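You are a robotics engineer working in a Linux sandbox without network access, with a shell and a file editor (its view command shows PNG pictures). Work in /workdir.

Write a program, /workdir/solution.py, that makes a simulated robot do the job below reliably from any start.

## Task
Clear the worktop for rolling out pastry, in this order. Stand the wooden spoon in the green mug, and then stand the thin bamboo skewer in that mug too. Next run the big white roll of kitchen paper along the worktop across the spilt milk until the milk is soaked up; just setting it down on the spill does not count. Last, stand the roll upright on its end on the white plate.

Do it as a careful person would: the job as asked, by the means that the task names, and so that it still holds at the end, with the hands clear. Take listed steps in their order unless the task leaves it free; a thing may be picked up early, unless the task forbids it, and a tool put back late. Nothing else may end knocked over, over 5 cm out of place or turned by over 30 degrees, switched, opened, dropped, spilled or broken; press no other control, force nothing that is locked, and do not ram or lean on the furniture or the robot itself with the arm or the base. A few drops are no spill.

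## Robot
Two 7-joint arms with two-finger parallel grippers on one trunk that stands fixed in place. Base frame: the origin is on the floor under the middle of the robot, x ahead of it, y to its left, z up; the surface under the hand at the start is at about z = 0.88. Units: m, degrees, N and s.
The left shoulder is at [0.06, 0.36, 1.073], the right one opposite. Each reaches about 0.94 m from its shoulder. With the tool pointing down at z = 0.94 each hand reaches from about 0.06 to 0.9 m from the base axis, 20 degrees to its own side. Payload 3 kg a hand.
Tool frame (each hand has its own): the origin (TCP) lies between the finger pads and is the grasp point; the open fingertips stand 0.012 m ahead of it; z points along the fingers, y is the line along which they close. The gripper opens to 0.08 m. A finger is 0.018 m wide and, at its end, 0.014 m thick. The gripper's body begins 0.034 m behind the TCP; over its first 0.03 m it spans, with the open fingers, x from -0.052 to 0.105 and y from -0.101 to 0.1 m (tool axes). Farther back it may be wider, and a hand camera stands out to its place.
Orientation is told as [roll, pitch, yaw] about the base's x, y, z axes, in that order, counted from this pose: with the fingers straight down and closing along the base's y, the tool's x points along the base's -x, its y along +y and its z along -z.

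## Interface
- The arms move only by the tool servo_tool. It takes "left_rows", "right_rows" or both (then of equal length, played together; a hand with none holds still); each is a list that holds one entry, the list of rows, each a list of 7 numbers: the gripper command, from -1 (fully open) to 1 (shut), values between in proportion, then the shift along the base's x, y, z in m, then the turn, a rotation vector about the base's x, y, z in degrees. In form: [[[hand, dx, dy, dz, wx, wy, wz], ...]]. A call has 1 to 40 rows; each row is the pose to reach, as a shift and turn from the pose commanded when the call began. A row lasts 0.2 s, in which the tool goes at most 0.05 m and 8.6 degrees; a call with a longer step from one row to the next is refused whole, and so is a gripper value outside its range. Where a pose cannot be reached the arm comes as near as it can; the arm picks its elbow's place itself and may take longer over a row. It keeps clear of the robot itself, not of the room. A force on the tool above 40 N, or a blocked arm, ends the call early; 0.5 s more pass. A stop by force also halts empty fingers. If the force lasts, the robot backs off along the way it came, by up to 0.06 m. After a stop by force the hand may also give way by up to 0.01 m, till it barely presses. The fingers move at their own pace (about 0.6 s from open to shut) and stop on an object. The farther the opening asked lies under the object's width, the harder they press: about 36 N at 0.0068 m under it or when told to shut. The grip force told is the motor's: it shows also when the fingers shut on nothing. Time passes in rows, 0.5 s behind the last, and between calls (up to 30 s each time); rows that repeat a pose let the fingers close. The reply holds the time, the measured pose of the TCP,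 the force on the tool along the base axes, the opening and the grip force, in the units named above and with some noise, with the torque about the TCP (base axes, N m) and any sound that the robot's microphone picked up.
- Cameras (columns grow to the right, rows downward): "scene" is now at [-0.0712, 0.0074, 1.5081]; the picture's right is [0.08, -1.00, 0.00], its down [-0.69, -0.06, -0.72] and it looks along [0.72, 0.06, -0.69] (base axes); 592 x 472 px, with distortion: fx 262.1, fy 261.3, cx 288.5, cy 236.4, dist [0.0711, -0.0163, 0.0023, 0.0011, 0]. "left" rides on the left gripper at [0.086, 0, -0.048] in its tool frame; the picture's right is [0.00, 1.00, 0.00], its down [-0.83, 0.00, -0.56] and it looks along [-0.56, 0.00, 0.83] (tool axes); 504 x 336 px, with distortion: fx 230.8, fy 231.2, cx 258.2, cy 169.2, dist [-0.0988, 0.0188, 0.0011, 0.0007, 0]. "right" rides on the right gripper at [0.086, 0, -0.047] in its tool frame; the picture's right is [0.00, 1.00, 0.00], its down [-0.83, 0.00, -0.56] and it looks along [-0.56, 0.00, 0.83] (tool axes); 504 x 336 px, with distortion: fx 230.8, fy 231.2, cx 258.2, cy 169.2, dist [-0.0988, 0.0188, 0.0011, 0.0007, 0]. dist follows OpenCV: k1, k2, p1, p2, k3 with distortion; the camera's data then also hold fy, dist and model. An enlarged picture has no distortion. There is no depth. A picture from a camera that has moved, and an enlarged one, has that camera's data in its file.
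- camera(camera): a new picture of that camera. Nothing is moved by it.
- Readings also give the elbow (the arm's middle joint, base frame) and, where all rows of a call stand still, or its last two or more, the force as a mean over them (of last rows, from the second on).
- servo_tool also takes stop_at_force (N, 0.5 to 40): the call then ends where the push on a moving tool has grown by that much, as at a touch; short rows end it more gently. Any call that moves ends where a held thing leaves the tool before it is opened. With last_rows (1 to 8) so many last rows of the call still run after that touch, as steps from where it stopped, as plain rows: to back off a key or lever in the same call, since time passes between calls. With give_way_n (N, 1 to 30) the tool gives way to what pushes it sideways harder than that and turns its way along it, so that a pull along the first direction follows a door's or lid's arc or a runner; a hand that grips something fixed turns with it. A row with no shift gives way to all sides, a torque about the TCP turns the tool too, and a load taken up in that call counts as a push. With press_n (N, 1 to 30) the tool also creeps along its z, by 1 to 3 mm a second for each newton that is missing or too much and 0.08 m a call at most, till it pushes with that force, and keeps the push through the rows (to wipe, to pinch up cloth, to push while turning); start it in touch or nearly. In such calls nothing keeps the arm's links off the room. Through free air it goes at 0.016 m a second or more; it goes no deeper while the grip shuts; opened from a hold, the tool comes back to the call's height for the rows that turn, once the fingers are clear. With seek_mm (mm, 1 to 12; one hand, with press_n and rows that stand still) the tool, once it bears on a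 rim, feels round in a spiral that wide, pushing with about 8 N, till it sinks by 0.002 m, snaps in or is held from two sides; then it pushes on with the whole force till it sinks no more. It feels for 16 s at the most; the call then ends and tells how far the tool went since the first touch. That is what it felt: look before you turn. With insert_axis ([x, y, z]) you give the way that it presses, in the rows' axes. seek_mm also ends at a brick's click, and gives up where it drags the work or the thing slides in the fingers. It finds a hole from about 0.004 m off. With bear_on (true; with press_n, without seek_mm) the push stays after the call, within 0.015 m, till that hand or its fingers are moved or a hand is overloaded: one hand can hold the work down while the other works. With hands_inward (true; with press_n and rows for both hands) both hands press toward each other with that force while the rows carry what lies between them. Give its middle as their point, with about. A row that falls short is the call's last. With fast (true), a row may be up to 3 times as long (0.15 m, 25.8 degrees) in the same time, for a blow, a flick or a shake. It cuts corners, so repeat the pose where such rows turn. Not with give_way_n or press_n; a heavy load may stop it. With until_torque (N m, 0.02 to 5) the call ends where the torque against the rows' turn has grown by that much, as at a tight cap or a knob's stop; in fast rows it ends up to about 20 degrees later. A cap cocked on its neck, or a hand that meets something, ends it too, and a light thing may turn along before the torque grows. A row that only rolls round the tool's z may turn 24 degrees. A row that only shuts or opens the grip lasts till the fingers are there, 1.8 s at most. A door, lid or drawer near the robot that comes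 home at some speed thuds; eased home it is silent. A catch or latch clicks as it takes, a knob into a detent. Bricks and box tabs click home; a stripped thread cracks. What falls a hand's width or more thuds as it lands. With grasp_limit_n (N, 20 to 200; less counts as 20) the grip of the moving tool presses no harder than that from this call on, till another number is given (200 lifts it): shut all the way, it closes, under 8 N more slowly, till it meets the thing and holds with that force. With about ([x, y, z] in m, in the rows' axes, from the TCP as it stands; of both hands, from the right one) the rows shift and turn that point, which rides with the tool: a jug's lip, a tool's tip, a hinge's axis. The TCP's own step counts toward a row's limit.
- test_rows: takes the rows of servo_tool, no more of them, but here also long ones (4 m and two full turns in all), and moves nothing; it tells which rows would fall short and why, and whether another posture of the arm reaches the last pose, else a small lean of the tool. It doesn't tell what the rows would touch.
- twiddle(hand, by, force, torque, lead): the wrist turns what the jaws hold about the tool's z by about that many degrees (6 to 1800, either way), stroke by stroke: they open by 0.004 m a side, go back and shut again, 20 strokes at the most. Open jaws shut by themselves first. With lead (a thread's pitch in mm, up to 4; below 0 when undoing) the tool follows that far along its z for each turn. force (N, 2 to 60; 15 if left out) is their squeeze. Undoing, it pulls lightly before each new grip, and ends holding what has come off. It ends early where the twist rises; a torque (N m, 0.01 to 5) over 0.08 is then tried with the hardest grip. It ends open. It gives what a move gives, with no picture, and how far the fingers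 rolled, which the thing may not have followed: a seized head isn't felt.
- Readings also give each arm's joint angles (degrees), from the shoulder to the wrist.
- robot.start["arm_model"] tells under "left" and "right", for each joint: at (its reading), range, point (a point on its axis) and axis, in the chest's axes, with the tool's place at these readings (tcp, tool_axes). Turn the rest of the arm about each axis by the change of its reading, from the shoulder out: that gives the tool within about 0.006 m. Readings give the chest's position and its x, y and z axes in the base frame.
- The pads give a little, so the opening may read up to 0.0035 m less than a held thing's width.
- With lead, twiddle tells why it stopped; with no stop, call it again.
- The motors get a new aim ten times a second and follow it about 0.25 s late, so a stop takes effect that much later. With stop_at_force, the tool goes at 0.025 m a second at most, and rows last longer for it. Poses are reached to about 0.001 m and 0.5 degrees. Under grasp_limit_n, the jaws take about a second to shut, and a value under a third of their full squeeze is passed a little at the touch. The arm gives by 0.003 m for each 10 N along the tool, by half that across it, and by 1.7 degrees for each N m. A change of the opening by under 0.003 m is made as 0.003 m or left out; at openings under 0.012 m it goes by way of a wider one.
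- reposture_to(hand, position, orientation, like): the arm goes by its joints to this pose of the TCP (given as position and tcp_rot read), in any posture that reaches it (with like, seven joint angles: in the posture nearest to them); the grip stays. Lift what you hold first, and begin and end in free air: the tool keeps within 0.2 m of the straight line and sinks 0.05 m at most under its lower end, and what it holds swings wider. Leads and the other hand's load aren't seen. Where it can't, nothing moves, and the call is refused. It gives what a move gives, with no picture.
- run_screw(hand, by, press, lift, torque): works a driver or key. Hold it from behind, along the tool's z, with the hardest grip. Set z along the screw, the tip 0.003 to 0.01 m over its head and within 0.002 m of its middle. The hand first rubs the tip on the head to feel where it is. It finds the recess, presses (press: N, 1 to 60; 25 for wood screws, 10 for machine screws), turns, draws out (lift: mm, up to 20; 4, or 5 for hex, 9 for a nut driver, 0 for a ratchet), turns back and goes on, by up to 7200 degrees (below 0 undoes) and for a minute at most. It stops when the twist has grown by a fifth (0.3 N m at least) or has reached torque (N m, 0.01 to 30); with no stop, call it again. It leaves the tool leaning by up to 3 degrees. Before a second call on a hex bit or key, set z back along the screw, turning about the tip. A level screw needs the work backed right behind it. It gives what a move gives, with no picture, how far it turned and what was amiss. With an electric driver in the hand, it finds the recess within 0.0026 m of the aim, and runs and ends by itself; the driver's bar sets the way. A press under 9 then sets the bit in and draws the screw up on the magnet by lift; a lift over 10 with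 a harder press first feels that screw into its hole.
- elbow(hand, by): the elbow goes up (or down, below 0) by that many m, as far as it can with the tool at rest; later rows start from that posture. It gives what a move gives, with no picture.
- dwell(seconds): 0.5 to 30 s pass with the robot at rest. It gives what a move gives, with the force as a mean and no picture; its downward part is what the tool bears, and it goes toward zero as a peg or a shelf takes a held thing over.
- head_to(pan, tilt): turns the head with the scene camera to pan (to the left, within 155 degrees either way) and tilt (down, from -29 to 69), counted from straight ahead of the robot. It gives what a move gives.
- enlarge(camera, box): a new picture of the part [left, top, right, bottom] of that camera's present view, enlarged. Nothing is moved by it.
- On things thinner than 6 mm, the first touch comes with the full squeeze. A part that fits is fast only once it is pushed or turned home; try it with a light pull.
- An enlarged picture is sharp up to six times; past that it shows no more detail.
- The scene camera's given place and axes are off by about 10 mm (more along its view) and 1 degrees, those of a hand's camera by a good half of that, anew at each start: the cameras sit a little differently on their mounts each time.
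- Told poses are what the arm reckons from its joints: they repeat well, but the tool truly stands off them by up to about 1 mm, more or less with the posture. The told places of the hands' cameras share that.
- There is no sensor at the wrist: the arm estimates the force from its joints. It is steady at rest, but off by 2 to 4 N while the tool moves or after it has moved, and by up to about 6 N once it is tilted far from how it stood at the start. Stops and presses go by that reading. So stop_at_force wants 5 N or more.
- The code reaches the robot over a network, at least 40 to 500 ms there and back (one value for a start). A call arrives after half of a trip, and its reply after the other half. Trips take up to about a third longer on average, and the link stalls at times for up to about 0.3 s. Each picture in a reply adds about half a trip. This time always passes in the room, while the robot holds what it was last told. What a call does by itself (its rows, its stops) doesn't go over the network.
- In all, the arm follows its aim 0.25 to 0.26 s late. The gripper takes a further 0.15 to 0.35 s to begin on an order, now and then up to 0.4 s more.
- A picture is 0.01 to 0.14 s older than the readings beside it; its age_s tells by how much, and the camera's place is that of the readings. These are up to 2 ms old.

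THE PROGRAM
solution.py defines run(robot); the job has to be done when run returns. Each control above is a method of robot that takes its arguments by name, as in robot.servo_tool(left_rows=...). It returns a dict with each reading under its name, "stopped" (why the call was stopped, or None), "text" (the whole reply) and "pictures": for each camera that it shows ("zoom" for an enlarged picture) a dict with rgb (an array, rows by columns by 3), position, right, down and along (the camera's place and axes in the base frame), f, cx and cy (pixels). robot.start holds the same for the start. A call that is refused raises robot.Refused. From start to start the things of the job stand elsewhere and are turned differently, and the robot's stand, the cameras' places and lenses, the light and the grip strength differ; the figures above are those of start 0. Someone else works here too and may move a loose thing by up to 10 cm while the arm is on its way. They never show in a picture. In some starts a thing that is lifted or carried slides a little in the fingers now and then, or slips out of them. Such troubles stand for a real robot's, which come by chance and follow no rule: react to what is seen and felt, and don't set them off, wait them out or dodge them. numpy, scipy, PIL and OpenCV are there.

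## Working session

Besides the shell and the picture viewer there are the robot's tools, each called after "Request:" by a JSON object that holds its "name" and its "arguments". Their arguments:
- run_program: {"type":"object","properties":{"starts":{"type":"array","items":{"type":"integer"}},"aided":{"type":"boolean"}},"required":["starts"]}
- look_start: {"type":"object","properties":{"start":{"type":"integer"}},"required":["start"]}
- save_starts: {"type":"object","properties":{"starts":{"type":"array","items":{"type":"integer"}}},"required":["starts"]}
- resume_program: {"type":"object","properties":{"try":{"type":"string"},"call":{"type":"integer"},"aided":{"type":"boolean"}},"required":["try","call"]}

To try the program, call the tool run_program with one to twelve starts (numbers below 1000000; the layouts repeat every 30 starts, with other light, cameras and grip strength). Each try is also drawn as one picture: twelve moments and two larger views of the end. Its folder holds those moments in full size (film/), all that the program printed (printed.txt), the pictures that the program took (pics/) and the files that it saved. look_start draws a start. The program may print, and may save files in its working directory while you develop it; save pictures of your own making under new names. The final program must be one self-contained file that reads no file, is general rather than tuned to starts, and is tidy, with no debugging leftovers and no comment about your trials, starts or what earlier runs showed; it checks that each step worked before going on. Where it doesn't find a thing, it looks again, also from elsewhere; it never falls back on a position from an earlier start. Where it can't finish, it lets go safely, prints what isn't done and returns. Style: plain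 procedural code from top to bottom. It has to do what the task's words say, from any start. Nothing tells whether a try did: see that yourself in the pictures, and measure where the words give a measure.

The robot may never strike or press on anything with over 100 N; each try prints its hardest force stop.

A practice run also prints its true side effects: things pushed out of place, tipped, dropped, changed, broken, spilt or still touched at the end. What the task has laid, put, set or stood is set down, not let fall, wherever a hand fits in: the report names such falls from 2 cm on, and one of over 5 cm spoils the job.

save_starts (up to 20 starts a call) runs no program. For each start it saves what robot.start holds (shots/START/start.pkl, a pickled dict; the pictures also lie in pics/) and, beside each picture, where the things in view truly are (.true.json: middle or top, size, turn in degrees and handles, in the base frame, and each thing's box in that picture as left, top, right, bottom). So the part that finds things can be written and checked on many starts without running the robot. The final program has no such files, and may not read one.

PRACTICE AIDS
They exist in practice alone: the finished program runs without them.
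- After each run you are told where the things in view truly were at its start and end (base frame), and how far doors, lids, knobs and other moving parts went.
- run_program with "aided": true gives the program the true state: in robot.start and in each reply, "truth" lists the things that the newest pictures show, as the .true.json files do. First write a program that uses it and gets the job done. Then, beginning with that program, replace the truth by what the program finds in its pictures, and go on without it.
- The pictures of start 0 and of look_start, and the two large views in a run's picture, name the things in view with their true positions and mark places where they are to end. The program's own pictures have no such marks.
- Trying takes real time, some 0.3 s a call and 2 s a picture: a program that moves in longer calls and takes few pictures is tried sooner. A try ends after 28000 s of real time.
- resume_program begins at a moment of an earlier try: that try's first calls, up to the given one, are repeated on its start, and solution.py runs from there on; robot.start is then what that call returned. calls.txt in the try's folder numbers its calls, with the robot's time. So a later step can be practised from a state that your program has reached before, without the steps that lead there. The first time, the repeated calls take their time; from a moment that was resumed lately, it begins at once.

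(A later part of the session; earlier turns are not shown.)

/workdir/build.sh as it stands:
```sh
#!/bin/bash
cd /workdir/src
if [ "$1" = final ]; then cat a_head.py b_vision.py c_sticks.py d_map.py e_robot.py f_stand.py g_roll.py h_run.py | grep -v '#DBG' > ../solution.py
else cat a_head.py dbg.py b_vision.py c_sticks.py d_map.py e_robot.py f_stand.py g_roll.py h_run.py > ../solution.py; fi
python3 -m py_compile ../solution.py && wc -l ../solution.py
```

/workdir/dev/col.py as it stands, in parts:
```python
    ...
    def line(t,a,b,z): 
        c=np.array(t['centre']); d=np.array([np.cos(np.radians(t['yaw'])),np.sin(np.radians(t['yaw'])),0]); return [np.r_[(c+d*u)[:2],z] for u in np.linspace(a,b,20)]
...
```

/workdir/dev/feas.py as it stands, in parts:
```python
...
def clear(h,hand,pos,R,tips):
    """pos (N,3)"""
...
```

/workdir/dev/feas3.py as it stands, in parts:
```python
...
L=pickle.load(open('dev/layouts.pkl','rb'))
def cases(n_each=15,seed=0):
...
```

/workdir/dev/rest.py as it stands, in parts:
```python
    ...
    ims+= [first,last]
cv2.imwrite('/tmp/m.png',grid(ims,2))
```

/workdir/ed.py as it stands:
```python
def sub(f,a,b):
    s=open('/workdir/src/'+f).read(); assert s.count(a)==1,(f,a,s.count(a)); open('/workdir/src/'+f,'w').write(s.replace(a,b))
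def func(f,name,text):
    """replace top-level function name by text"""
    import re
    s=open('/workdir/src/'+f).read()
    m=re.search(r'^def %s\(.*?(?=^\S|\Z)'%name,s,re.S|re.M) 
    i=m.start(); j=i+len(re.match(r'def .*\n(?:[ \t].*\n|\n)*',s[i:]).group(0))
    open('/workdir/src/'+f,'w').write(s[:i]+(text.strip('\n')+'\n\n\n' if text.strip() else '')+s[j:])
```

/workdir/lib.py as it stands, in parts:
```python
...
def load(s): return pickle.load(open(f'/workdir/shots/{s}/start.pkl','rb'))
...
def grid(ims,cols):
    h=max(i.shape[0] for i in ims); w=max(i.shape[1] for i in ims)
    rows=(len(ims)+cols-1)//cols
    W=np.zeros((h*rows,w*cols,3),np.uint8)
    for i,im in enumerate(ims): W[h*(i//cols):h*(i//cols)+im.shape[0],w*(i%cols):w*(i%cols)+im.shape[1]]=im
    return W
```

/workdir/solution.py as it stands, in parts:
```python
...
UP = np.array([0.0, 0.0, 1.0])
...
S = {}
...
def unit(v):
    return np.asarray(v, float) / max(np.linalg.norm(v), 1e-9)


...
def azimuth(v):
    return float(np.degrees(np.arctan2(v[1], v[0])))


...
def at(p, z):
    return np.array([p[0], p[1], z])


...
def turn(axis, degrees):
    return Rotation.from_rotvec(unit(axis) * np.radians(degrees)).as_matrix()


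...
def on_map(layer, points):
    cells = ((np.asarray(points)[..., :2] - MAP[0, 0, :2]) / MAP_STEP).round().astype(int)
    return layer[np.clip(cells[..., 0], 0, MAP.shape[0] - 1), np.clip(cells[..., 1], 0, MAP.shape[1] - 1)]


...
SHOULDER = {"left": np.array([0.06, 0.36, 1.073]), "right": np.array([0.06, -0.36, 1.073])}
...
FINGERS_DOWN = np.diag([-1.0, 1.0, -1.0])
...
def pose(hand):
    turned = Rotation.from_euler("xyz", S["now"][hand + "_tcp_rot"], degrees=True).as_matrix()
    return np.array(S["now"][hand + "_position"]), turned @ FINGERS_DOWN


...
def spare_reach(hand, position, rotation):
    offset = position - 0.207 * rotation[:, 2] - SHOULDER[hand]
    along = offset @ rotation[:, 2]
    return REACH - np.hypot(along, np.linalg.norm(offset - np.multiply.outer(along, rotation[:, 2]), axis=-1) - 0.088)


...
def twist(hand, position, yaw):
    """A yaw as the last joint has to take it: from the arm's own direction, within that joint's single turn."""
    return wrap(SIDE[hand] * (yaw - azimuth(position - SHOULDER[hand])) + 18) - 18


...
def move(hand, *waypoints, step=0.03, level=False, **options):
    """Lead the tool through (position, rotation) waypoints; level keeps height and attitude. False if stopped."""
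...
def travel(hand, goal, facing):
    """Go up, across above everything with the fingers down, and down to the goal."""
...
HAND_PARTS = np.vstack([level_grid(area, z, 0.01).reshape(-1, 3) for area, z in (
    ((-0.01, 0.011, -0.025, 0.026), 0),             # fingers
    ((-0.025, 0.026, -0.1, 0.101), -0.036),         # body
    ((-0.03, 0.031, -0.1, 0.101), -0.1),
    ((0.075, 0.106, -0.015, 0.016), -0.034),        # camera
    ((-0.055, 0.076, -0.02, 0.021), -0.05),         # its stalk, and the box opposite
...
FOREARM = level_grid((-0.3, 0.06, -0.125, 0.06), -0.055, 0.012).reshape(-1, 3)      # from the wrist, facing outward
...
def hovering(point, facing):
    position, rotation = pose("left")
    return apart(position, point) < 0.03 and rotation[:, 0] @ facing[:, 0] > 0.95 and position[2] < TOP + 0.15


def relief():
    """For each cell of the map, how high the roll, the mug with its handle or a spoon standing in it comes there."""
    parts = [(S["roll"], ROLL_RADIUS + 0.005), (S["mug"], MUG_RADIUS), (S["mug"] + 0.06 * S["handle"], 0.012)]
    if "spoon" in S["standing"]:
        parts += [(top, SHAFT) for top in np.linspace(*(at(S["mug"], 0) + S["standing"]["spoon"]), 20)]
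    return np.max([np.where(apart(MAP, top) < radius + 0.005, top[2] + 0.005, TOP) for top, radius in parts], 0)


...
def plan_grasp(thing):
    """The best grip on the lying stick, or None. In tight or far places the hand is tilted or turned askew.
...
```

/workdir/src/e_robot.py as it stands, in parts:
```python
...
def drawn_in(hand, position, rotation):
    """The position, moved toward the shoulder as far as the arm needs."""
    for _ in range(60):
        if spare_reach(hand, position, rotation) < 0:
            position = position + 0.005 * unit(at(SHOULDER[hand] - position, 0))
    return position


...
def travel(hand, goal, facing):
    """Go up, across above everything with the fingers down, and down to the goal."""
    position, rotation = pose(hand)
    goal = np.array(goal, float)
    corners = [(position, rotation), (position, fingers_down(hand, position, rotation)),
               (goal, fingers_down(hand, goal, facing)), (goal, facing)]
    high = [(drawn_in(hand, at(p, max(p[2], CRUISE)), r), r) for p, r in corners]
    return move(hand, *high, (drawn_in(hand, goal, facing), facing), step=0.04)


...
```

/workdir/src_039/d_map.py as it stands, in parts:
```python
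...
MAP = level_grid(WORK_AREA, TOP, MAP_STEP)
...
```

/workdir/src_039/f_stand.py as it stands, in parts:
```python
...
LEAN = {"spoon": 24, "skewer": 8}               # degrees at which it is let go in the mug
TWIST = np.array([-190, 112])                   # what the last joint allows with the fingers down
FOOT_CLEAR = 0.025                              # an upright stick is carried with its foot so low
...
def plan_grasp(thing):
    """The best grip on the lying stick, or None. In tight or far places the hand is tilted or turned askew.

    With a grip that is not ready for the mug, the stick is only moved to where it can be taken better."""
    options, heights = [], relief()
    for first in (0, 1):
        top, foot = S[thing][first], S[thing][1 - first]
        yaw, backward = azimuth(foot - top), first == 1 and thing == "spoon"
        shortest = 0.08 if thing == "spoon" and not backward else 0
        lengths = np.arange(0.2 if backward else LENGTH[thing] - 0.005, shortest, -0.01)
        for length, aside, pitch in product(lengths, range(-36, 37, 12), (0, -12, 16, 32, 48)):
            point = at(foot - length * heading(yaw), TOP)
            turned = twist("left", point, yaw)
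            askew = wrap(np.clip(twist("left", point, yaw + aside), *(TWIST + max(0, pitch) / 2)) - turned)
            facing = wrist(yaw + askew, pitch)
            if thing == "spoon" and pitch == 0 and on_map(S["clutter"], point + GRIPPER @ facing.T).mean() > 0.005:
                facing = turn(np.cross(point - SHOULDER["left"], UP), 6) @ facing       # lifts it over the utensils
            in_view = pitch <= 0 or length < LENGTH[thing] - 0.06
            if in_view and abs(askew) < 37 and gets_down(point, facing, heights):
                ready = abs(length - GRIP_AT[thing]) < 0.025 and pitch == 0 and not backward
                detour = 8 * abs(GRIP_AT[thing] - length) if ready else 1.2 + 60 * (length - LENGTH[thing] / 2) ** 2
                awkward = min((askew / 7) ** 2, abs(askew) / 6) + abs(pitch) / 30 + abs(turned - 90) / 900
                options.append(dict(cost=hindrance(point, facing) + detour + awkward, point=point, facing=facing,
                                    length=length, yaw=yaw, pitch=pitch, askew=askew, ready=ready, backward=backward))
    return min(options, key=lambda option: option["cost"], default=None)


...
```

Request:
{"name": "resume_program", "arguments": {"try": "039_start220", "call": 84, "aided": true}}

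```text
start 220: the program ran to its end; ended at 446 s after 120 calls; force stops 0; side effects: none; picture: runs/042_start220/film.png
truly, at the start (base frame, m): wooden spoon middle [0.672, 0.357, 0.888], turned -64.0 degrees; mug middle [0.84, 0.102, 0.927], turned -90.0 degrees; bamboo skewer middle [0.665, 0.154, 0.882], turned 24.0 degrees; kitchen roll middle [0.71, -0.125, 0.995], turned 20.0 degrees; side plate middle [0.69, -0.35, 0.89], turned -90.0 degrees; loaf tin middle [0.955, -0.195, 0.915], turned 2.0 degrees; pastry brush middle [0.93, -0.295, 0.886], turned -2.0 degrees
truly, at the end (base frame, m): wooden spoon middle [0.866, 0.075, 1.012], turned 121.0 degrees; mug middle [0.84, 0.102, 0.927], turned -90.0 degrees; bamboo skewer middle [0.843, 0.086, 0.976], turned 135.0 degrees; kitchen roll middle [0.71, -0.125, 0.995], turned 20.0 degrees; side plate middle [0.69, -0.35, 0.89], turned -90.0 degrees; whisk middle [0.835, 0.51, 0.907], turned -87.0 degrees
truly, parts that move: baking cupboard drawer slides from 0 (shut) to 475 (open) mm: 0 at the start, 0 to 0 on the way, 0 at the end; top tool cabinet drawer slides from 0 (shut) to 475 (open) mm: 0 at the start, 0 to 0 on the way, 0 at the end
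True
```

```bash
cd /workdir && W=2000 ./ev 042 220; ./lg 042 220 255 300 all | cut -c1-200 | head -30; cat dev/feas3.py
```

```text
== 220
258 c 4.908 [0.772,0.154] l 0.005 yaw 91 p 48.0 askew 0.0 r0 |303 A False False |320 c 0.242 [0.769,0.256] l 0.165 yaw -89 p 0.0 askew 0.0 r1 |356 held thing left the tool 0.6839,0.4723,0.9507 |356 A False False |364 c 0.006 [0.699,0.302] l 0.165 yaw 90 p 0.0 askew 0.0 r1 |426 A True True |

258.2 l [0.6003,0.4197,1.2404] [0.0,-9.9,-60.0] F [-1.3,0.3,-1.1] op 0.0799 0.0 q [-12,-6,3,101,10,81,-71] 
258.2 locate mug [0.8397 0.1183 0.975 ] 0.5
258.2 standing spoon [0.7811 0.9876 0.9991]
258.2 stands spoon [[-0.008 0.028 0.884 ] [ 0.0669 -0.1135 1.1365]]
258.2 DONE stand the spoon
258.2 state [0.8397 0.1183 0.975 ] [ 0.7091 -0.126 1.11 ] [[ 0.7765 -0.0401 0.882 ] [ 0.7723 0.1589 0.882 ]] {'spoon': ([[-0.008 , 0.028 , 0.884 ], [ 0.0669,-0.1135, 1.1365]])}
258.2 plan cost 4.908 point [0.772,0.154,0.88] length 0.005 yaw 91.184 pitch 48.0 askew 0.0 ready 0.0 backward 0.0
278.1 l [0.743,0.1626,1.2095] [0.2,5.2,75.8] F [-0.2,-0.1,0.9] op 0.0799 0.1 q [11,37,7,44,1,99,92] 
282.0 l [0.7714,0.1542,1.0001] [-0.1,48.0,91.2] F [0.9,-0.9,-1.2] op 0.0799 0.1 q [-6,37,17,84,44,60,75] 
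282.0 lying skewer [[ 0.7769 -0.0404 0.882 ] [ 0.7725 0.1586 0.882 ]]
282.0 plan cost 4.758 point [0.773,0.154,0.88] length 0.005 yaw 91.263 pitch 48.0 askew 0.0 ready 0.0 backward 0.0
285.9 l [0.7713,0.1542,1.0003] [-0.1,48.0,91.3] F [0.8,-1.1,-1.2] op 0.0166 0.0 q [-6,37,17,84,44,60,75] 
287.3 l [0.7725,0.153,0.9894] [-0.1,48.0,91.3] F [0.3,-1.0,-1.2] op 0.0166 0.0 q [-6,38,17,84,44,59,75] 
291.4 l [0.773,0.1536,0.9156] [-0.1,48.0,91.3] F [-0.3,-2.6,-0.7] op 0.0166 0.1 q [-5,45,17,84,46,55,70] 
291.4 low look [[ 0.7769 -0.0384 0.882 ] [ 0.7726 0.1606 0.882 ]]
294.1 l [0.7725,0.1536,0.8996] [-0.1,48.0,90.8] F [-0.8,-1.9,-0.6] op 0.0166 0.0 q [-5,46,17,84,45,54,68] 
296.6 l [0.7725,0.1538,0.8964] [0.0,48.0,90.8] F [-0.9,-1.2,-1.0] op 0.0166 0.3 q [-5,47,17,84,46,54,68] stopped in row 8 (left hand): FORCE 
298.9 l [0.7725,0.1537,0.8964] [-0.1,48.0,90.8] F [-0.6,-1.6,-1.6] op 0.0017 23.1 q [-5,47,17,84,45,54,68] 
import sys
sys.path.insert(0,'/workdir')
import pickle,numpy as np
from solution import *
L=pickle.load(open('dev/layouts.pkl','rb'))
def cases(n_each=15,seed=0):
    rng=np.random.default_rng(seed)
    for k,s in L.items():
        S.clear(); S.update(s)
        away=unit(turn(UP,-42)@at(S['mug']-SHOULDER['left'],0))
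        S['standing']={'spoon':np.array([at(-0.028*away,0.884),at(0.13*away,1.136)])}; S['missed']=[]
        S['now']={'left_position':[0,0,2],'left_tcp_rot':[0,0,0]}
        n=0
        while n<n_each:
            foot=at(S['mug']+rng.uniform(0.05,0.14)*heading(azimuth(-away)+rng.uniform(-50,50)),TOP)+rng.normal(0,0.025,3)*[1,1,0]
            u=heading(rng.uniform(0,360)); ends=foot+np.outer([-.02,.18],u); pts=np.linspace(*ends,40)
            if (apart(pts,S['mug'])<MUG_RADIUS).any() or (apart(pts,S['roll'])<ROLL_RADIUS).any() or pts[:,0].min()<S['edge']: continue
            n+=1; S['skewer']=ends
            yield k,ends
def feasible(ends,h,end,asides,pitches):
    for first in (0,1):
        top,foot=ends[first],ends[1-first]; yaw=azimuth(foot-top)
        for pitch,aside,length in product(pitches,asides,np.r_[0.2-end,end,np.arange(0.02,0.19,0.015)]):
            p=at(foot-length*heading(yaw),TOP); t=twist('left',p,yaw+aside)
            if -190<t<112:
                R=wrist(yaw+aside,pitch)
                if gets_down(p,R,h) and not on_map(S['clutter'],p+FINGERS@R.T).any(): return True
    return False
if __name__=='__main__':
    V={'now':(0.015,(0,-12,12),(0,-12,12,24)),'end5':(0.005,(0,-12,12),(0,-12,12,24)),'a24':(0.015,(0,-12,12,-24,24),(0,-12,12,24)),
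       'end5a24':(0.005,(0,-12,12,-24,24),(0,-12,12,24)),'end5a36':(0.005,(0,-12,12,-24,24,-36,36),(0,-12,12,24)),'end5a36p36':(0.005,(0,-12,12,-24,24,-36,36),(0,-12,12,24,36)),'end5a48':(0.005,(0,-12,12,-24,24,-36,36,-48,48),(0,-12,12,24)),'end5a36p0':(0.005,(0,-12,12,-24,24,-36,36),(0,))}
    res=[];last=None
    for k,ends in cases():
        if k!=last: h=relief(); last=k
        res.append([feasible(ends,h,*v) for v in V.values()])
    print({k:float(v) for k,v in zip(V,np.mean(res,0).round(3))})
```

```bash
cd /workdir && ./build.sh && cat > dev/paths.py <<'E'
import sys; sys.path.insert(0,'/workdir/dev'); sys.path.insert(0,'/workdir')
from feas3 import *
import solution as N, kin
from multiprocessing import Pool
m=pickle.load(open('shots/0/start.pkl','rb'))['arm_model']['left']
def one(c):
    k,ends=c; S.clear(); S.update(L[k]); away=unit(turn(UP,-42)@at(S['mug']-SHOULDER['left'],0))
    S['standing']={'spoon':np.array([at(-0.028*away,0.884),at(0.13*away,1.136)])}; S['missed']=[]; S['skewer']=ends; S['grip']={'left':-1}
    S['now']={'left_position':[0.6,0.42,1.24],'left_tcp_rot':[0,-10,-60]}
    g=plan_grasp('skewer')
    if g is None: return k,ends,None,None
    st={'q':np.array([-12,-6,3,101,10,81,-71.]),'worst':0,'spare':1,'low':1}; h=relief()
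    def act(name,left_rows,**kw):
        p0,R0=pose('left')
        for r in left_rows[0]:
            p=p0+r[1:4]; R=Rotation.from_rotvec(r[4:],degrees=True).as_matrix()@R0
            pref=st['q'].copy(); pref[2]=0
            st['q'],e,_=kin.ik(m,p,R,st['q'],pref,n=22); st['worst']=max(st['worst'],e); st['spare']=min(st['spare'],spare_reach('left',p,R))
            arm=p+np.vstack([HAND_PARTS@R.T,FOREARM@turn(UP,azimuth(p-SHOULDER['left'])).T-0.207*R[:,2]]); st['low']=min(st['low'],(arm[:,2]-on_map(h,arm)).min())
        S['now']={'left_position':p,'left_tcp_rot':Rotation.from_matrix(R@FINGERS_DOWN).as_euler('xyz',degrees=True)}
        return dict(stopped=None,text='')
    N.act=act; N.trace=lambda *a:None
    travel('left',g['point']+0.12*UP,g['facing']); hov=hovering(g['point'],g['facing'])
    move('left',(g['point']+0.11*UP,g['facing']),(g['point']+0.015*UP,g['facing']))
    return k,ends,g,dict(st,hov=hov)
if __name__=='__main__':
    C=list(cases(12,1))
    with Pool(4) as P: R=P.map(one,C)
    pickle.dump(R,open('/tmp/paths.pkl','wb'))
    print(len(R),'none',sum(r[2] is None for r in R),'pitched',sum(r[2] is not None and r[2]['pitch']!=0 for r in R))
    for k,e,g,s in R:
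        if g is not None and (s['worst']>0.004 or not s['hov'] or s['low']<-0.003):
            print(k,g['point'][:2].round(3),'yaw %d p %d a %d'%(g['yaw'],g['pitch'],g['askew']),'tw %d'%twist('left',g['point'],g['yaw']+g['askew']),'err %.3f spare %.3f low %.3f'%(s['worst'],s['spare'],s['low']),s['hov'],s['q'].round())
E
nproc; time python3 dev/paths.py
```

```text
1366 ../solution.py
2
360 none 30 pitched 74
18 [0.897 0.187] yaw 81 p 32 a 34 tw 128 err 0.526 spare -0.014 low 0.010 True [  7.  89. -11.   8.  40.  70. 116.]
4 [0.89  0.097] yaw 85 p 48 a 24 tw 127 err 0.011 spare -0.020 low 0.008 True [11. 69.  1. 45. 53. 51. 92.]
4 [0.78  0.002] yaw 66 p 48 a 24 tw 116 err 0.518 spare -0.015 low 0.008 True [ 12.  97.  -8.   8.  54.  89. 116.]
5 [0.902 0.089] yaw 119 p 48 a 0 tw 136 err 0.015 spare -0.022 low 0.008 True [13. 69.  2. 45. 52. 43. 99.]
7 [0.919 0.51 ] yaw 103 p 48 a 35 tw 129 err 0.506 spare -0.022 low 0.008 True [-17.  97.  -5.   8.  48.  64. 111.]
7 [0.897 0.513] yaw 146 p 48 a 0 tw 136 err 0.016 spare -0.023 low 0.008 True [-15.  58.   2.  64.  59.  38.  89.]
7 [0.88 0.24] yaw 104 p 48 a 23 tw 136 err 0.564 spare -0.016 low 0.008 True [-25.  97. -15.   8.  62.  89. 117.]
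7 [0.881 0.492] yaw 108 p 48 a 12 tw 110 err 0.462 spare -0.015 low 0.008 True [-19.  97.  -2.   8.  50.  81.  97.]
9 [0.874 0.242] yaw 96 p 48 a 12 tw 116 err 0.512 spare -0.014 low 0.008 True [ -3.  97.  -6.   8.  51.  83. 109.]
9 [0.91  0.306] yaw 94 p 48 a 24 tw 121 err 0.008 spare -0.018 low 0.008 True [-4. 65.  1. 51. 54. 54. 86.]
11 [0.858 0.11 ] yaw 109 p 32 a 0 tw 126 err 0.535 spare -0.016 low 0.010 True [  5.  97. -18.   8.  47.  84. 117.]
real	1m18.168s
user	2m32.535s
sys	0m0.302s
```

```bash
cd /workdir && python3 - <<'E'
from ed import sub
sub('e_robot.py','''    return move(hand, *high, (drawn_in(hand, goal, facing), facing), step=0.04)''','''    high.insert(3, (drawn_in(hand, high[2][0], facing), facing))        # the hand tilts before it reaches out
    return move(hand, *high, (drawn_in(hand, goal, facing), facing), step=0.04)''')
E
./build.sh; python3 dev/paths.py; cat > dev/noneplot.py <<'E'
import sys; sys.path.insert(0,'/workdir/dev'); sys.path.insert(0,'/workdir')
from feas3 import *
from lib import grid
R=pickle.load(open('/tmp/paths.pkl','rb')); ims=[]
for k,e,g,s in R:
    if g is None:
        s=L[k]; im=np.zeros((200,220,3),np.uint8)+30; f=lambda p:(int(110-(p[1]-s['mug'][1]+0.04)*400),int(80-(p[0]-s['mug'][0])*400))
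        for p in MAP[s['milk']]: cv2.circle(im,f(p),1,(90,90,90),-1)
        for p in MAP[s['clutter']]: cv2.circle(im,f(p),1,(0,0,150),-1)
        cv2.circle(im,f(s['mug']),16,(0,180,0),-1); cv2.line(im,f(s['mug']),f(s['mug']+0.072*s['handle']),(0,180,0),3); cv2.circle(im,f(s['roll']),22,(255,255,255),-1)
        cv2.line(im,f(e[0]),f(e[1]),(0,200,255),2); cv2.putText(im,'%d (%.2f,%.2f)'%(k,*s['mug'][:2]),(2,12),0,.4,(255,255,0)); ims.append(im)
cv2.imwrite('/tmp/m.png',grid(ims,6))
E
python3 dev/noneplot.py
```

```text
1367 ../solution.py
360 none 30 pitched 74
18 [0.897 0.187] yaw 81 p 32 a 34 tw 128 err 0.006 spare -0.003 low 0.010 True [  7.  66.   1.  46.  32.  53. 107.]
5 [0.902 0.089] yaw 119 p 48 a 0 tw 136 err 0.004 spare 0.001 low 0.008 True [13. 69.  2. 45. 52. 43. 99.]
7 [0.897 0.513] yaw 146 p 48 a 0 tw 136 err 0.005 spare 0.001 low 0.008 True [-15.  58.   2.  64.  59.  38.  89.]
11 [0.858 0.11 ] yaw 109 p 32 a 0 tw 126 err 0.005 spare 0.001 low 0.010 True [ 13.  60.   1.  58.  35.  50. 103.]
```

View /tmp/m.png

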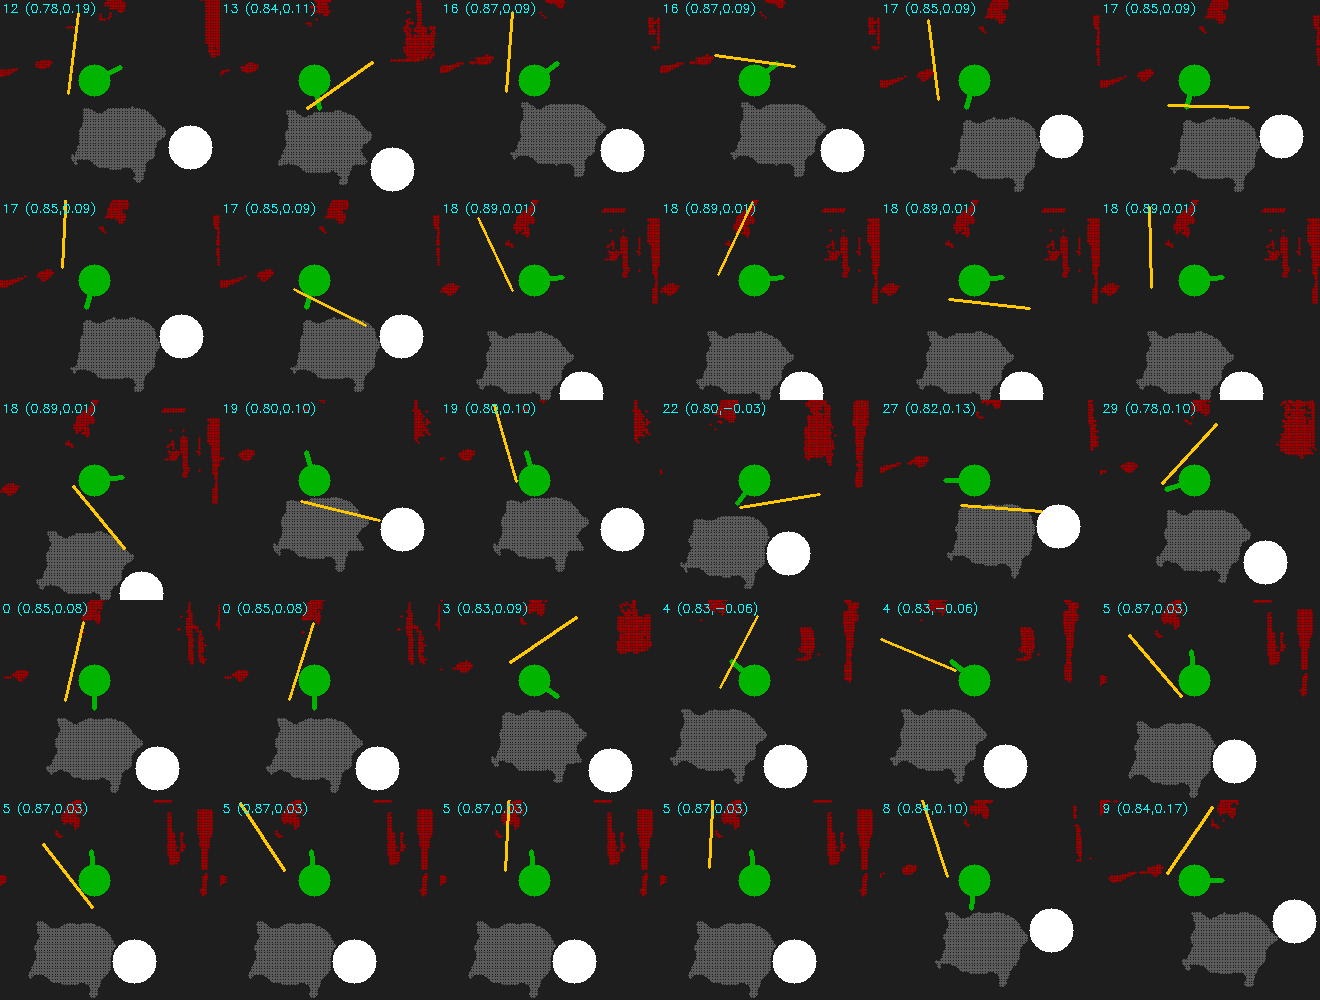

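```bash
cd /workdir && python3 - <<'E'
from ed import sub
sub('f_stand.py','''*(TWIST + max(0, pitch) / 2)) - turned)''','''TWIST[0], TWIST[1] + max(0, pitch) / 2) - turned)''')
sub('f_stand.py','''TWIST = np.array([-190, 112])                   #''','''TWIST = (-190, 112)                             #''')
E
./build.sh; awk 'length>120' solution.py | grep -v DBG; python3 dev/paths.py;python3 dev/noneplot.py
```

```text
1367 ../solution.py
    log("   ", hand[0], r[hand + "_position"], r[hand + "_tcp_rot"], "F", r[hand + "_wrist_force"], "op", r[hand + "_opening"], r[hand + "_grasp_force"], "q", [round(q) for q in r[hand + "_joint angles"]], r["stopped"] or "", *extra)
360 none 26 pitched 80
15 [0.756 0.251] yaw 160 p 48 a 0 tw -190 err 0.015 spare 0.002 low 0.008 True [ -12.   38.   20.  118.   -7.  -21. -192.]
18 [0.897 0.187] yaw 81 p 32 a 34 tw 128 err 0.006 spare -0.003 low 0.010 True [  7.  66.   1.  46.  32.  53. 107.]
5 [0.902 0.089] yaw 119 p 48 a 0 tw 136 err 0.004 spare 0.001 low 0.008 True [13. 69.  2. 45. 52. 43. 99.]
7 [0.897 0.513] yaw 146 p 48 a 0 tw 136 err 0.005 spare 0.001 low 0.008 True [-15.  58.   2.  64.  59.  38.  89.]
11 [0.858 0.11 ] yaw 109 p 32 a 0 tw 126 err 0.005 spare 0.001 low 0.010 True [ 13.  60.   1.  58.  35.  50. 103.]
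```

View /tmp/m.png

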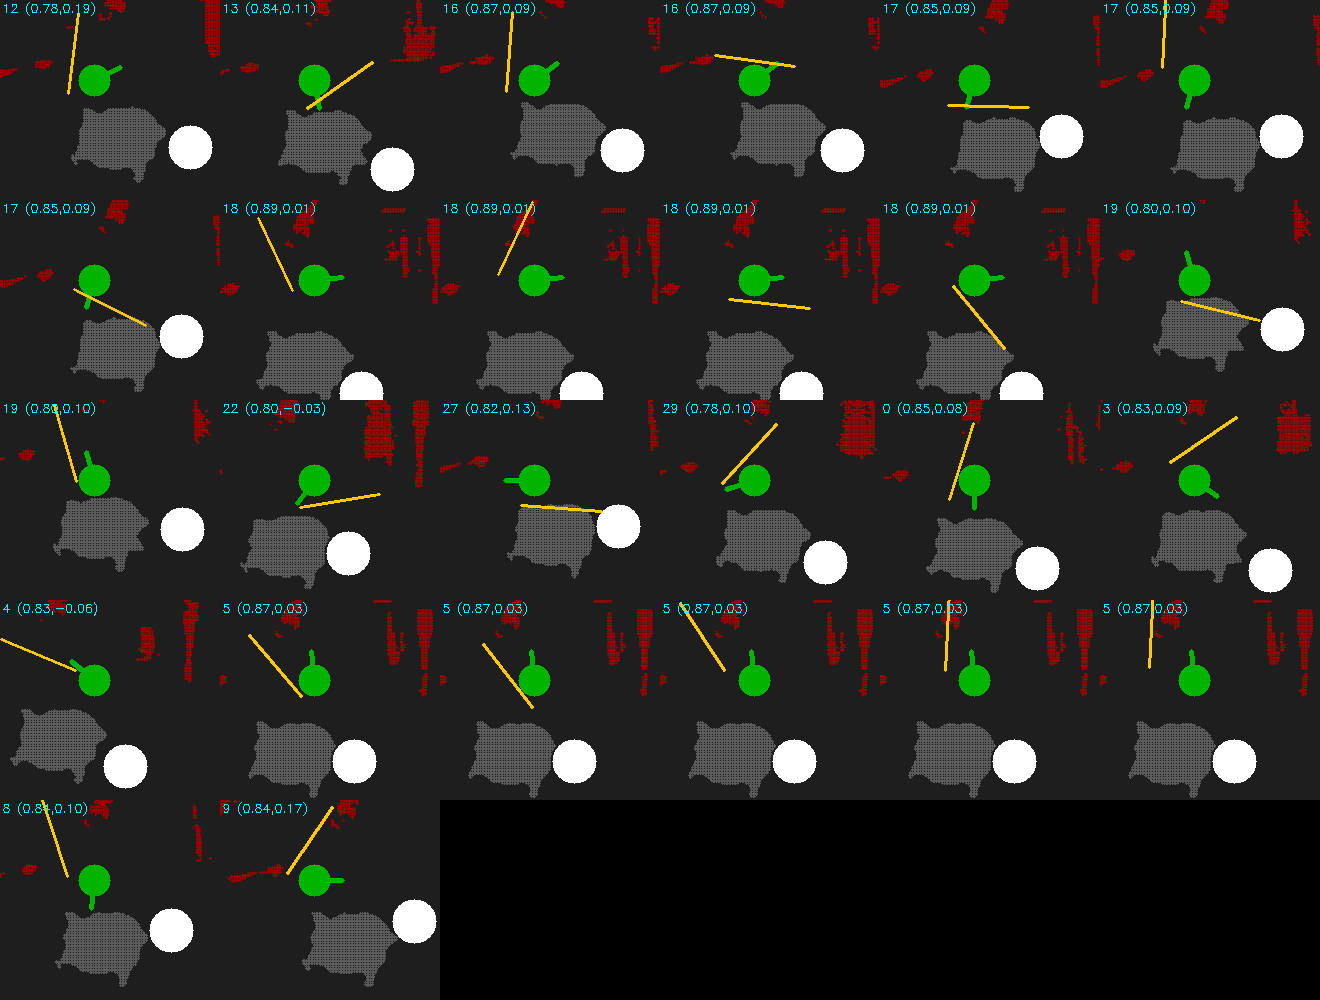

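```bash
cd /workdir && python3 - <<'E'
from ed import sub
sub('f_stand.py','''TWIST[0], TWIST[1] + max(0, pitch) / 2) - turned)''','''*(TWIST + max(0, pitch) / 2)) - turned)''')
sub('f_stand.py','''TWIST = (-190, 112)                             #''','''TWIST = np.array([-190, 112])                   #''')
E
./build.sh final && awk 'length>120' solution.py | wc -l && diff final_039.py solution.py; cp solution.py final_043.py; rm -rf src_043; cp -r src src_043
```

```text
1330 ../solution.py
0
639a640,645
> def fingers_down(hand, position, rotation):
>     """This attitude with the fingers straight down; a tilted hand is also turned back to spare the last joint."""
>     yaw = azimuth(rotation[:, 1]) - 90
>     return wrist(yaw - (rotation[2, 2] > -0.97) * SIDE[hand] * max(0, twist(hand, position, yaw) - 90))
> 
> 
641c647
<     """Go up, point the fingers down, go across above everything, and down to the goal."""
---
>     """Go up, across above everything with the fingers down, and down to the goal."""
644,647c650,651
<     yaw = azimuth(rotation[:, 1]) - 90
<     if rotation[2, 2] > -0.9:
<         yaw -= SIDE[hand] * max(0, twist(hand, position, yaw) - 90)
<     corners = [(position, rotation), (position, wrist(yaw)), (goal, facing)]
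---
>     corners = [(position, rotation), (position, fingers_down(hand, position, rotation)),
>                (goal, fingers_down(hand, goal, facing)), (goal, facing)]
648a653
>     high.insert(3, (drawn_in(hand, high[2][0], facing), facing))        # the hand tilts before it reaches out
```

Request:
{"name": "run_program", "arguments": {"starts": [201,202,203,205,207,209,210,211,213,214,215,250]}}

```text
start 201: the program ran to its end; ended at 369 s after 178 calls; force stops 0; side effects: none; picture: runs/043_start201/film.png
truly, at the start (base frame, m): wooden spoon middle [0.648, 0.399, 0.888], turned 84.0 degrees; mug middle [0.79, 0.186, 0.927], turned -5.0 degrees; bamboo skewer middle [0.573, 0.378, 0.882], turned 89.0 degrees; kitchen roll middle [0.668, -0.017, 0.995], turned -101.0 degrees; side plate middle [0.637, -0.227, 0.89], turned -3.0 degrees; teaspoon middle [0.8, 0.36, 0.887], turned -82.0 degrees; whisk middle [0.785, 0.61, 0.907], turned -87.0 degrees
truly, at the end (base frame, m): wooden spoon middle [0.8, 0.144, 1.012], turned 124.0 degrees; mug middle [0.79, 0.186, 0.927], turned -5.0 degrees; bamboo skewer middle [0.801, 0.172, 0.974], turned 114.0 degrees; kitchen roll middle [0.637, -0.226, 1.001], turned -101.0 degrees; side plate middle [0.637, -0.227, 0.89], turned -3.0 degrees; oven glove middle [0.607, -0.519, 0.894], turned -86.0 degrees; teaspoon middle [0.8, 0.36, 0.887], turned -82.0 degrees; oven door middle [0.997, -0.411, 1.023], turned to -0.0 degrees (shut 0.0, open 88.0); whisk middle [0.785, 0.61, 0.907], turned -87.0 degrees
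truly, parts that move: oven door turns from 0 (shut) to 88 (open) degrees: -0 at the start, -0 to -0 on the way, -0 at the end; baking cupboard drawer slides from 0 (shut) to 475 (open) mm: 0 at the start, 0 to 0 on the way, 0 at the end
The job is done.

start 202: the program ran to its end; ended at 386 s after 179 calls; force stops 0; side effects: none; picture: runs/043_start202/film.png
truly, at the start (base frame, m): wooden spoon middle [0.685, 0.457, 0.888], turned -89.0 degrees; mug middle [0.781, -0.023, 0.927], turned 147.0 degrees; bamboo skewer middle [0.624, 0.235, 0.882], turned -81.0 degrees; kitchen roll middle [0.614, -0.118, 0.995], turned -175.0 degrees; side plate middle [0.604, -0.315, 0.89], turned -82.0 degrees; loaf tin middle [0.905, -0.195, 0.915], turned 2.0 degrees; teaspoon middle [0.8, 0.26, 0.887], turned -82.0 degrees
truly, at the end (base frame, m): wooden spoon middle [0.815, -0.08, 1.012], turned 111.0 degrees; mug middle [0.781, -0.023, 0.927], turned 147.0 degrees; bamboo skewer middle [0.793, -0.065, 0.975], turned 125.0 degrees; kitchen roll middle [0.605, -0.315, 1.001], turned -177.0 degrees; side plate middle [0.604, -0.315, 0.89], turned -82.0 degrees; whisk middle [0.785, 0.51, 0.907], turned -87.0 degrees; oven door middle [0.997, -0.512, 1.023], turned to -0.0 degrees (shut 0.0, open 88.0); teaspoon middle [0.8, 0.26, 0.887], turned -82.0 degrees
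truly, parts that move: oven door turns from 0 (shut) to 88 (open) degrees: -0 at the start, -0 to -0 on the way, -0 at the end; top tool cabinet drawer slides from 0 (shut) to 475 (open) mm: 0 at the start, 0 to 0 on the way, 0 at the end; baking cupboard drawer slides from 0 (shut) to 475 (open) mm: 0 at the start, 0 to 0 on the way, 0 at the end; second tool cabinet drawer slides from 0 (shut) to 475 (open) mm: 0 at the start, 0 to 0 on the way, 0 at the end
The job is done.

start 203: the program ran to its end; ended at 324 s after 177 calls; force stops 0; side effects: none; picture: runs/043_start203/film.png
truly, at the start (base frame, m): wooden spoon middle [0.598, 0.62, 0.888], turned -132.0 degrees; mug middle [0.769, 0.115, 0.927], turned -71.0 degrees; bamboo skewer middle [0.624, 0.264, 0.882], turned -83.0 degrees; kitchen roll middle [0.666, -0.061, 0.995], turned -68.0 degrees; side plate middle [0.64, -0.3, 0.89], turned -90.0 degrees
truly, at the end (base frame, m): wooden spoon middle [0.787, 0.086, 1.013], turned 120.0 degrees; mug middle [0.769, 0.115, 0.927], turned -71.0 degrees; bamboo skewer middle [0.787, 0.105, 0.983], turned 86.0 degrees; kitchen roll middle [0.639, -0.299, 1.001], turned -67.0 degrees; side plate middle [0.64, -0.3, 0.89], turned -90.0 degrees; whisk middle [0.785, 0.56, 0.907], turned -87.0 degrees; teaspoon middle [0.8, 0.31, 0.887], turned -82.0 degrees; oven door middle [0.997, -0.462, 1.023], turned to -0.0 degrees (shut 0.0, open 88.0); oven glove middle [0.606, -0.569, 0.894], turned -86.0 degrees
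truly, parts that move: oven door turns from 0 (shut) to 88 (open) degrees: -0 at the start, -0 to -0 on the way, -0 at the end; top tool cabinet drawer slides from 0 (shut) to 475 (open) mm: 0 at the start, 0 to 0 on the way, 0 at the end; second tool cabinet drawer slides from 0 (shut) to 475 (open) mm: 0 at the start, 0 to 0 on the way, 0 at the end; kitchen scale tare button slides from 0 (shut) to 2 (open) mm: -0 at the start, -0 to -0 on the way, -0 at the end; baking cupboard drawer slides from 0 (shut) to 475 (open) mm: 0 at the start, 0 to 0 on the way, 0 at the end
The job is done.

start 205: the program ran to its end; ended at 421 s after 229 calls; force stops 0; side effects: none; picture: runs/043_start205/film.png
truly, at the start (base frame, m): wooden spoon middle [0.721, 0.32, 0.888], turned 102.0 degrees; mug middle [0.812, 0.065, 0.927], turned -60.0 degrees; bamboo skewer middle [0.628, 0.337, 0.882], turned -77.0 degrees; kitchen roll middle [0.703, -0.127, 0.995], turned 146.0 degrees; side plate middle [0.696, -0.341, 0.89], turned -179.0 degrees
truly, at the end (base frame, m): wooden spoon middle [0.828, 0.034, 1.012], turned 118.0 degrees; mug middle [0.812, 0.064, 0.927], turned -58.0 degrees; bamboo skewer middle [0.807, 0.046, 0.978], turned -37.0 degrees; kitchen roll middle [0.697, -0.34, 1.001], turned 146.0 degrees; side plate middle [0.696, -0.341, 0.89], turned -179.0 degrees; whisk middle [0.835, 0.51, 0.907], turned -87.0 degrees
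truly, parts that move: baking cupboard drawer slides from 0 (shut) to 475 (open) mm: 0 at the start, 0 to 0 on the way, 0 at the end; oven door turns from 0 (shut) to 88 (open) degrees: -0 at the start, -0 to -0 on the way, -0 at the end
The job is done.

start 207: the program ran to its end; ended at 291 s after 166 calls; force stops 0; side effects: none; picture: runs/043_start207/film.png
truly, at the start (base frame, m): wooden spoon middle [0.733, 0.448, 0.888], turned 85.0 degrees; mug middle [0.817, 0.151, 0.927], turned 89.0 degrees; bamboo skewer middle [0.659, 0.436, 0.882], turned 105.0 degrees; kitchen roll middle [0.703, -0.079, 0.995], turned -68.0 degrees; side plate middle [0.659, -0.274, 0.89], turned -93.0 degrees
truly, at the end (base frame, m): wooden spoon middle [0.84, 0.086, 1.012], turned 118.0 degrees; mug middle [0.817, 0.151, 0.927], turned 89.0 degrees; bamboo skewer middle [0.818, 0.099, 0.976], turned 133.0 degrees; kitchen roll middle [0.66, -0.273, 1.001], turned -66.0 degrees; side plate middle [0.659, -0.274, 0.89], turned -93.0 degrees; oven glove middle [0.656, -0.569, 0.894], turned -86.0 degrees; whisk middle [0.835, 0.56, 0.907], turned -87.0 degrees
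truly, parts that move: baking cupboard drawer slides from 0 (shut) to 475 (open) mm: 0 at the start, 0 to 0 on the way, 0 at the end
The job is done.

start 209: the program ran to its end; ended at 323 s after 166 calls; force stops 0; side effects: none; picture: runs/043_start209/film.png
truly, at the start (base frame, m): wooden spoon middle [0.559, 0.415, 0.888], turned 75.0 degrees; mug middle [0.775, 0.121, 0.927], turned 112.0 degrees; bamboo skewer middle [0.58, 0.2, 0.882], turned -163.0 degrees; kitchen roll middle [0.575, -0.074, 0.995], turned -28.0 degrees; side plate middle [0.635, -0.277, 0.89], turned 90.0 degrees; teaspoon middle [0.8, 0.31, 0.887], turned -82.0 degrees; loaf tin middle [0.905, -0.145, 0.915], turned 2.0 degrees; pastry brush middle [0.88, -0.245, 0.886], turned -2.0 degrees
truly, at the end (base frame, m): wooden spoon middle [0.806, 0.058, 1.012], turned 119.0 degrees; mug middle [0.775, 0.121, 0.927], turned 112.0 degrees; bamboo skewer middle [0.783, 0.071, 0.976], turned -47.0 degrees; kitchen roll middle [0.635, -0.278, 1.001], turned -29.0 degrees; side plate middle [0.635, -0.277, 0.89], turned 90.0 degrees; whisk middle [0.785, 0.56, 0.907], turned -87.0 degrees; teaspoon middle [0.8, 0.31, 0.887], turned -82.0 degrees; oven door middle [0.997, -0.461, 1.023], turned to -0.0 degrees (shut 0.0, open 88.0); oven glove middle [0.607, -0.569, 0.894], turned -86.0 degrees
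truly, parts that move: oven door turns from 0 (shut) to 88 (open) degrees: -0 at the start, -0 to -0 on the way, -0 at the end; baking cupboard drawer slides from 0 (shut) to 475 (open) mm: 0 at the start, 0 to 0 on the way, 0 at the end
The job is done.

start 210: the program ran to its end; ended at 332 s after 168 calls; force stops 0; side effects: none; picture: runs/043_start210/film.png
truly, at the start (base frame, m): wooden spoon middle [0.739, 0.461, 0.888], turned 98.0 degrees; mug middle [0.835, 0.082, 0.927], turned 179.0 degrees; bamboo skewer middle [0.604, 0.513, 0.882], turned -86.0 degrees; kitchen roll middle [0.632, -0.077, 0.995], turned -128.0 degrees; side plate middle [0.69, -0.3, 0.89], turned -90.0 degrees
truly, at the end (base frame, m): wooden spoon middle [0.875, 0.035, 1.012], turned 116.0 degrees; mug middle [0.835, 0.082, 0.927], turned 179.0 degrees; bamboo skewer middle [0.858, 0.047, 0.981], turned -31.0 degrees; kitchen roll middle [0.69, -0.3, 1.001], turned -128.0 degrees; side plate middle [0.69, -0.3, 0.89], turned -90.0 degrees; oven glove middle [0.656, -0.569, 0.894], turned -86.0 degrees; whisk middle [0.835, 0.56, 0.907], turned -87.0 degrees
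truly, parts that move: baking cupboard drawer slides from 0 (shut) to 475 (open) mm: 0 at the start, 0 to 0 on the way, 0 at the end; oven door turns from 0 (shut) to 88 (open) degrees: -0 at the start, -0 to -0 on the way, -0 at the end
The job is done.

start 211: the program ran to its end; ended at 282 s after 164 calls; force stops 0; side effects: none; picture: runs/043_start211/film.png
truly, at the start (base frame, m): wooden spoon middle [0.601, 0.543, 0.888], turned -145.0 degrees; mug middle [0.801, 0.113, 0.927], turned -98.0 degrees; bamboo skewer middle [0.572, 0.326, 0.882], turned 80.0 degrees; kitchen roll middle [0.578, -0.075, 0.995], turned -151.0 degrees; side plate middle [0.64, -0.3, 0.89], turned -90.0 degrees
truly, at the end (base frame, m): wooden spoon middle [0.834, 0.089, 1.012], turned 123.0 degrees; mug middle [0.801, 0.113, 0.927], turned -98.0 degrees; bamboo skewer middle [0.816, 0.097, 0.982], turned 153.0 degrees; kitchen roll middle [0.64, -0.301, 1.001], turned -152.0 degrees; side plate middle [0.64, -0.3, 0.89], turned -90.0 degrees; whisk middle [0.785, 0.56, 0.907], turned -87.0 degrees; teaspoon middle [0.8, 0.31, 0.887], turned -82.0 degrees; oven door middle [0.997, -0.462, 1.023], turned to -0.0 degrees (shut 0.0, open 88.0); oven glove middle [0.606, -0.569, 0.894], turned -86.0 degrees
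truly, parts that move: oven door turns from 0 (shut) to 88 (open) degrees: -0 at the start, -0 to -0 on the way, -0 at the end; top tool cabinet drawer slides from 0 (shut) to 475 (open) mm: 0 at the start, 0 to 0 on the way, 0 at the end; second tool cabinet drawer slides from 0 (shut) to 475 (open) mm: 0 at the start, 0 to 0 on the way, 0 at the end; baking cupboard drawer slides from 0 (shut) to 475 (open) mm: 0 at the start, 0 to 0 on the way, 0 at the end
The job is done.

start 213: the program ran to its end; ended at 282 s after 166 calls; force stops 0; side effects: none; picture: runs/043_start213/film.png
truly, at the start (base frame, m): wooden spoon middle [0.695, 0.352, 0.888], turned -97.0 degrees; mug middle [0.821, 0.078, 0.927], turned -129.0 degrees; bamboo skewer middle [0.599, 0.325, 0.882], turned 79.0 degrees; kitchen roll middle [0.604, -0.1, 0.995], turned -102.0 degrees; side plate middle [0.69, -0.3, 0.89], turned -90.0 degrees
truly, at the end (base frame, m): wooden spoon middle [0.859, 0.048, 1.012], turned 122.0 degrees; mug middle [0.821, 0.078, 0.927], turned -129.0 degrees; bamboo skewer middle [0.841, 0.058, 0.981], turned 152.0 degrees; kitchen roll middle [0.686, -0.297, 1.001], turned -100.0 degrees; side plate middle [0.69, -0.3, 0.89], turned -90.0 degrees; oven glove middle [0.657, -0.569, 0.894], turned -86.0 degrees; whisk middle [0.835, 0.56, 0.907], turned -87.0 degrees
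truly, parts that move: baking cupboard drawer slides from 0 (shut) to 475 (open) mm: 0 at the start, 0 to 0 on the way, 0 at the end; oven door turns from 0 (shut) to 88 (open) degrees: -0 at the start, -0 to -0 on the way, -0 at the end
The job is done.

start 214: the program ran to its end; ended at 274 s after 162 calls; force stops 0; side effects: none; picture: runs/043_start214/film.png
truly, at the start (base frame, m): wooden spoon middle [0.591, 0.406, 0.888], turned 97.0 degrees; mug middle [0.844, -0.043, 0.927], turned 50.0 degrees; bamboo skewer middle [0.687, 0.249, 0.882], turned -74.0 degrees; kitchen roll middle [0.617, -0.135, 0.995], turned -27.0 degrees; side plate middle [0.69, -0.35, 0.89], turned -90.0 degrees; teaspoon middle [0.85, 0.26, 0.887], turned -82.0 degrees
truly, at the end (base frame, m): wooden spoon middle [0.85, -0.105, 1.012], turned 111.0 degrees; mug middle [0.844, -0.043, 0.927], turned 50.0 degrees; bamboo skewer middle [0.829, -0.09, 0.976], turned 127.0 degrees; kitchen roll middle [0.69, -0.35, 1.001], turned -27.0 degrees; side plate middle [0.69, -0.35, 0.89], turned -90.0 degrees; whisk middle [0.835, 0.51, 0.907], turned -87.0 degrees
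truly, parts that move: baking cupboard drawer slides from 0 (shut) to 475 (open) mm: 0 at the start, 0 to 0 on the way, 0 at the end; oven door turns from 0 (shut) to 88 (open) degrees: -0 at the start, -0 to -0 on the way, -0 at the end
The job is done.

start 215: the program ran to its end; ended at 363 s after 189 calls; force stops 0; side effects: none; picture: runs/043_start215/film.png
truly, at the start (base frame, m): wooden spoon middle [0.693, 0.371, 0.888], turned 93.0 degrees; mug middle [0.883, 0.032, 0.927], turned 5.0 degrees; bamboo skewer middle [0.599, 0.507, 0.882], turned -82.0 degrees; kitchen roll middle [0.663, -0.071, 0.995], turned -150.0 degrees; side plate middle [0.662, -0.292, 0.89], turned -8.0 degrees
truly, at the end (base frame, m): wooden spoon middle [0.886, -0.016, 1.012], turned 116.0 degrees; mug middle [0.883, 0.032, 0.927], turned 5.0 degrees; bamboo skewer middle [0.887, 0.003, 0.983], turned 82.0 degrees; kitchen roll middle [0.661, -0.293, 1.001], turned -151.0 degrees; side plate middle [0.662, -0.292, 0.89], turned -8.0 degrees; oven glove middle [0.656, -0.569, 0.894], turned -86.0 degrees; whisk middle [0.835, 0.56, 0.907], turned -87.0 degrees
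truly, parts that move: baking cupboard drawer slides from 0 (shut) to 475 (open) mm: 0 at the start, 0 to 0 on the way, 0 at the end
The job is done.

start 250: the program ran to its end; ended at 326 s after 175 calls; force stops 0; side effects: none; picture: runs/043_start250/film.png
truly, at the start (base frame, m): wooden spoon middle [0.672, 0.357, 0.888], turned -64.0 degrees; mug middle [0.84, 0.102, 0.927], turned -90.0 degrees; bamboo skewer middle [0.665, 0.154, 0.882], turned 24.0 degrees; kitchen roll middle [0.71, -0.125, 0.995], turned 20.0 degrees; side plate middle [0.69, -0.35, 0.89], turned -90.0 degrees
truly, at the end (base frame, m): wooden spoon middle [0.869, 0.077, 1.012], turned 123.0 degrees; mug middle [0.84, 0.102, 0.927], turned -90.0 degrees; bamboo skewer middle [0.846, 0.087, 0.977], turned 146.0 degrees; kitchen roll middle [0.691, -0.35, 1.001], turned 18.0 degrees; side plate middle [0.69, -0.35, 0.89], turned -90.0 degrees; whisk middle [0.835, 0.51, 0.907], turned -87.0 degrees
truly, parts that move: baking cupboard drawer slides from 0 (shut) to 475 (open) mm: 0 at the start, 0 to 0 on the way, 0 at the end; top tool cabinet drawer slides from 0 (shut) to 475 (open) mm: 0 at the start, 0 to 0 on the way, 0 at the end; second tool cabinet drawer slides from 0 (shut) to 475 (open) mm: 0 at the start, 0 to 0 on the way, 0 at the end; oven door turns from 0 (shut) to 88 (open) degrees: -0 at the start, -0 to -0 on the way, -0 at the end
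The job is done.
```

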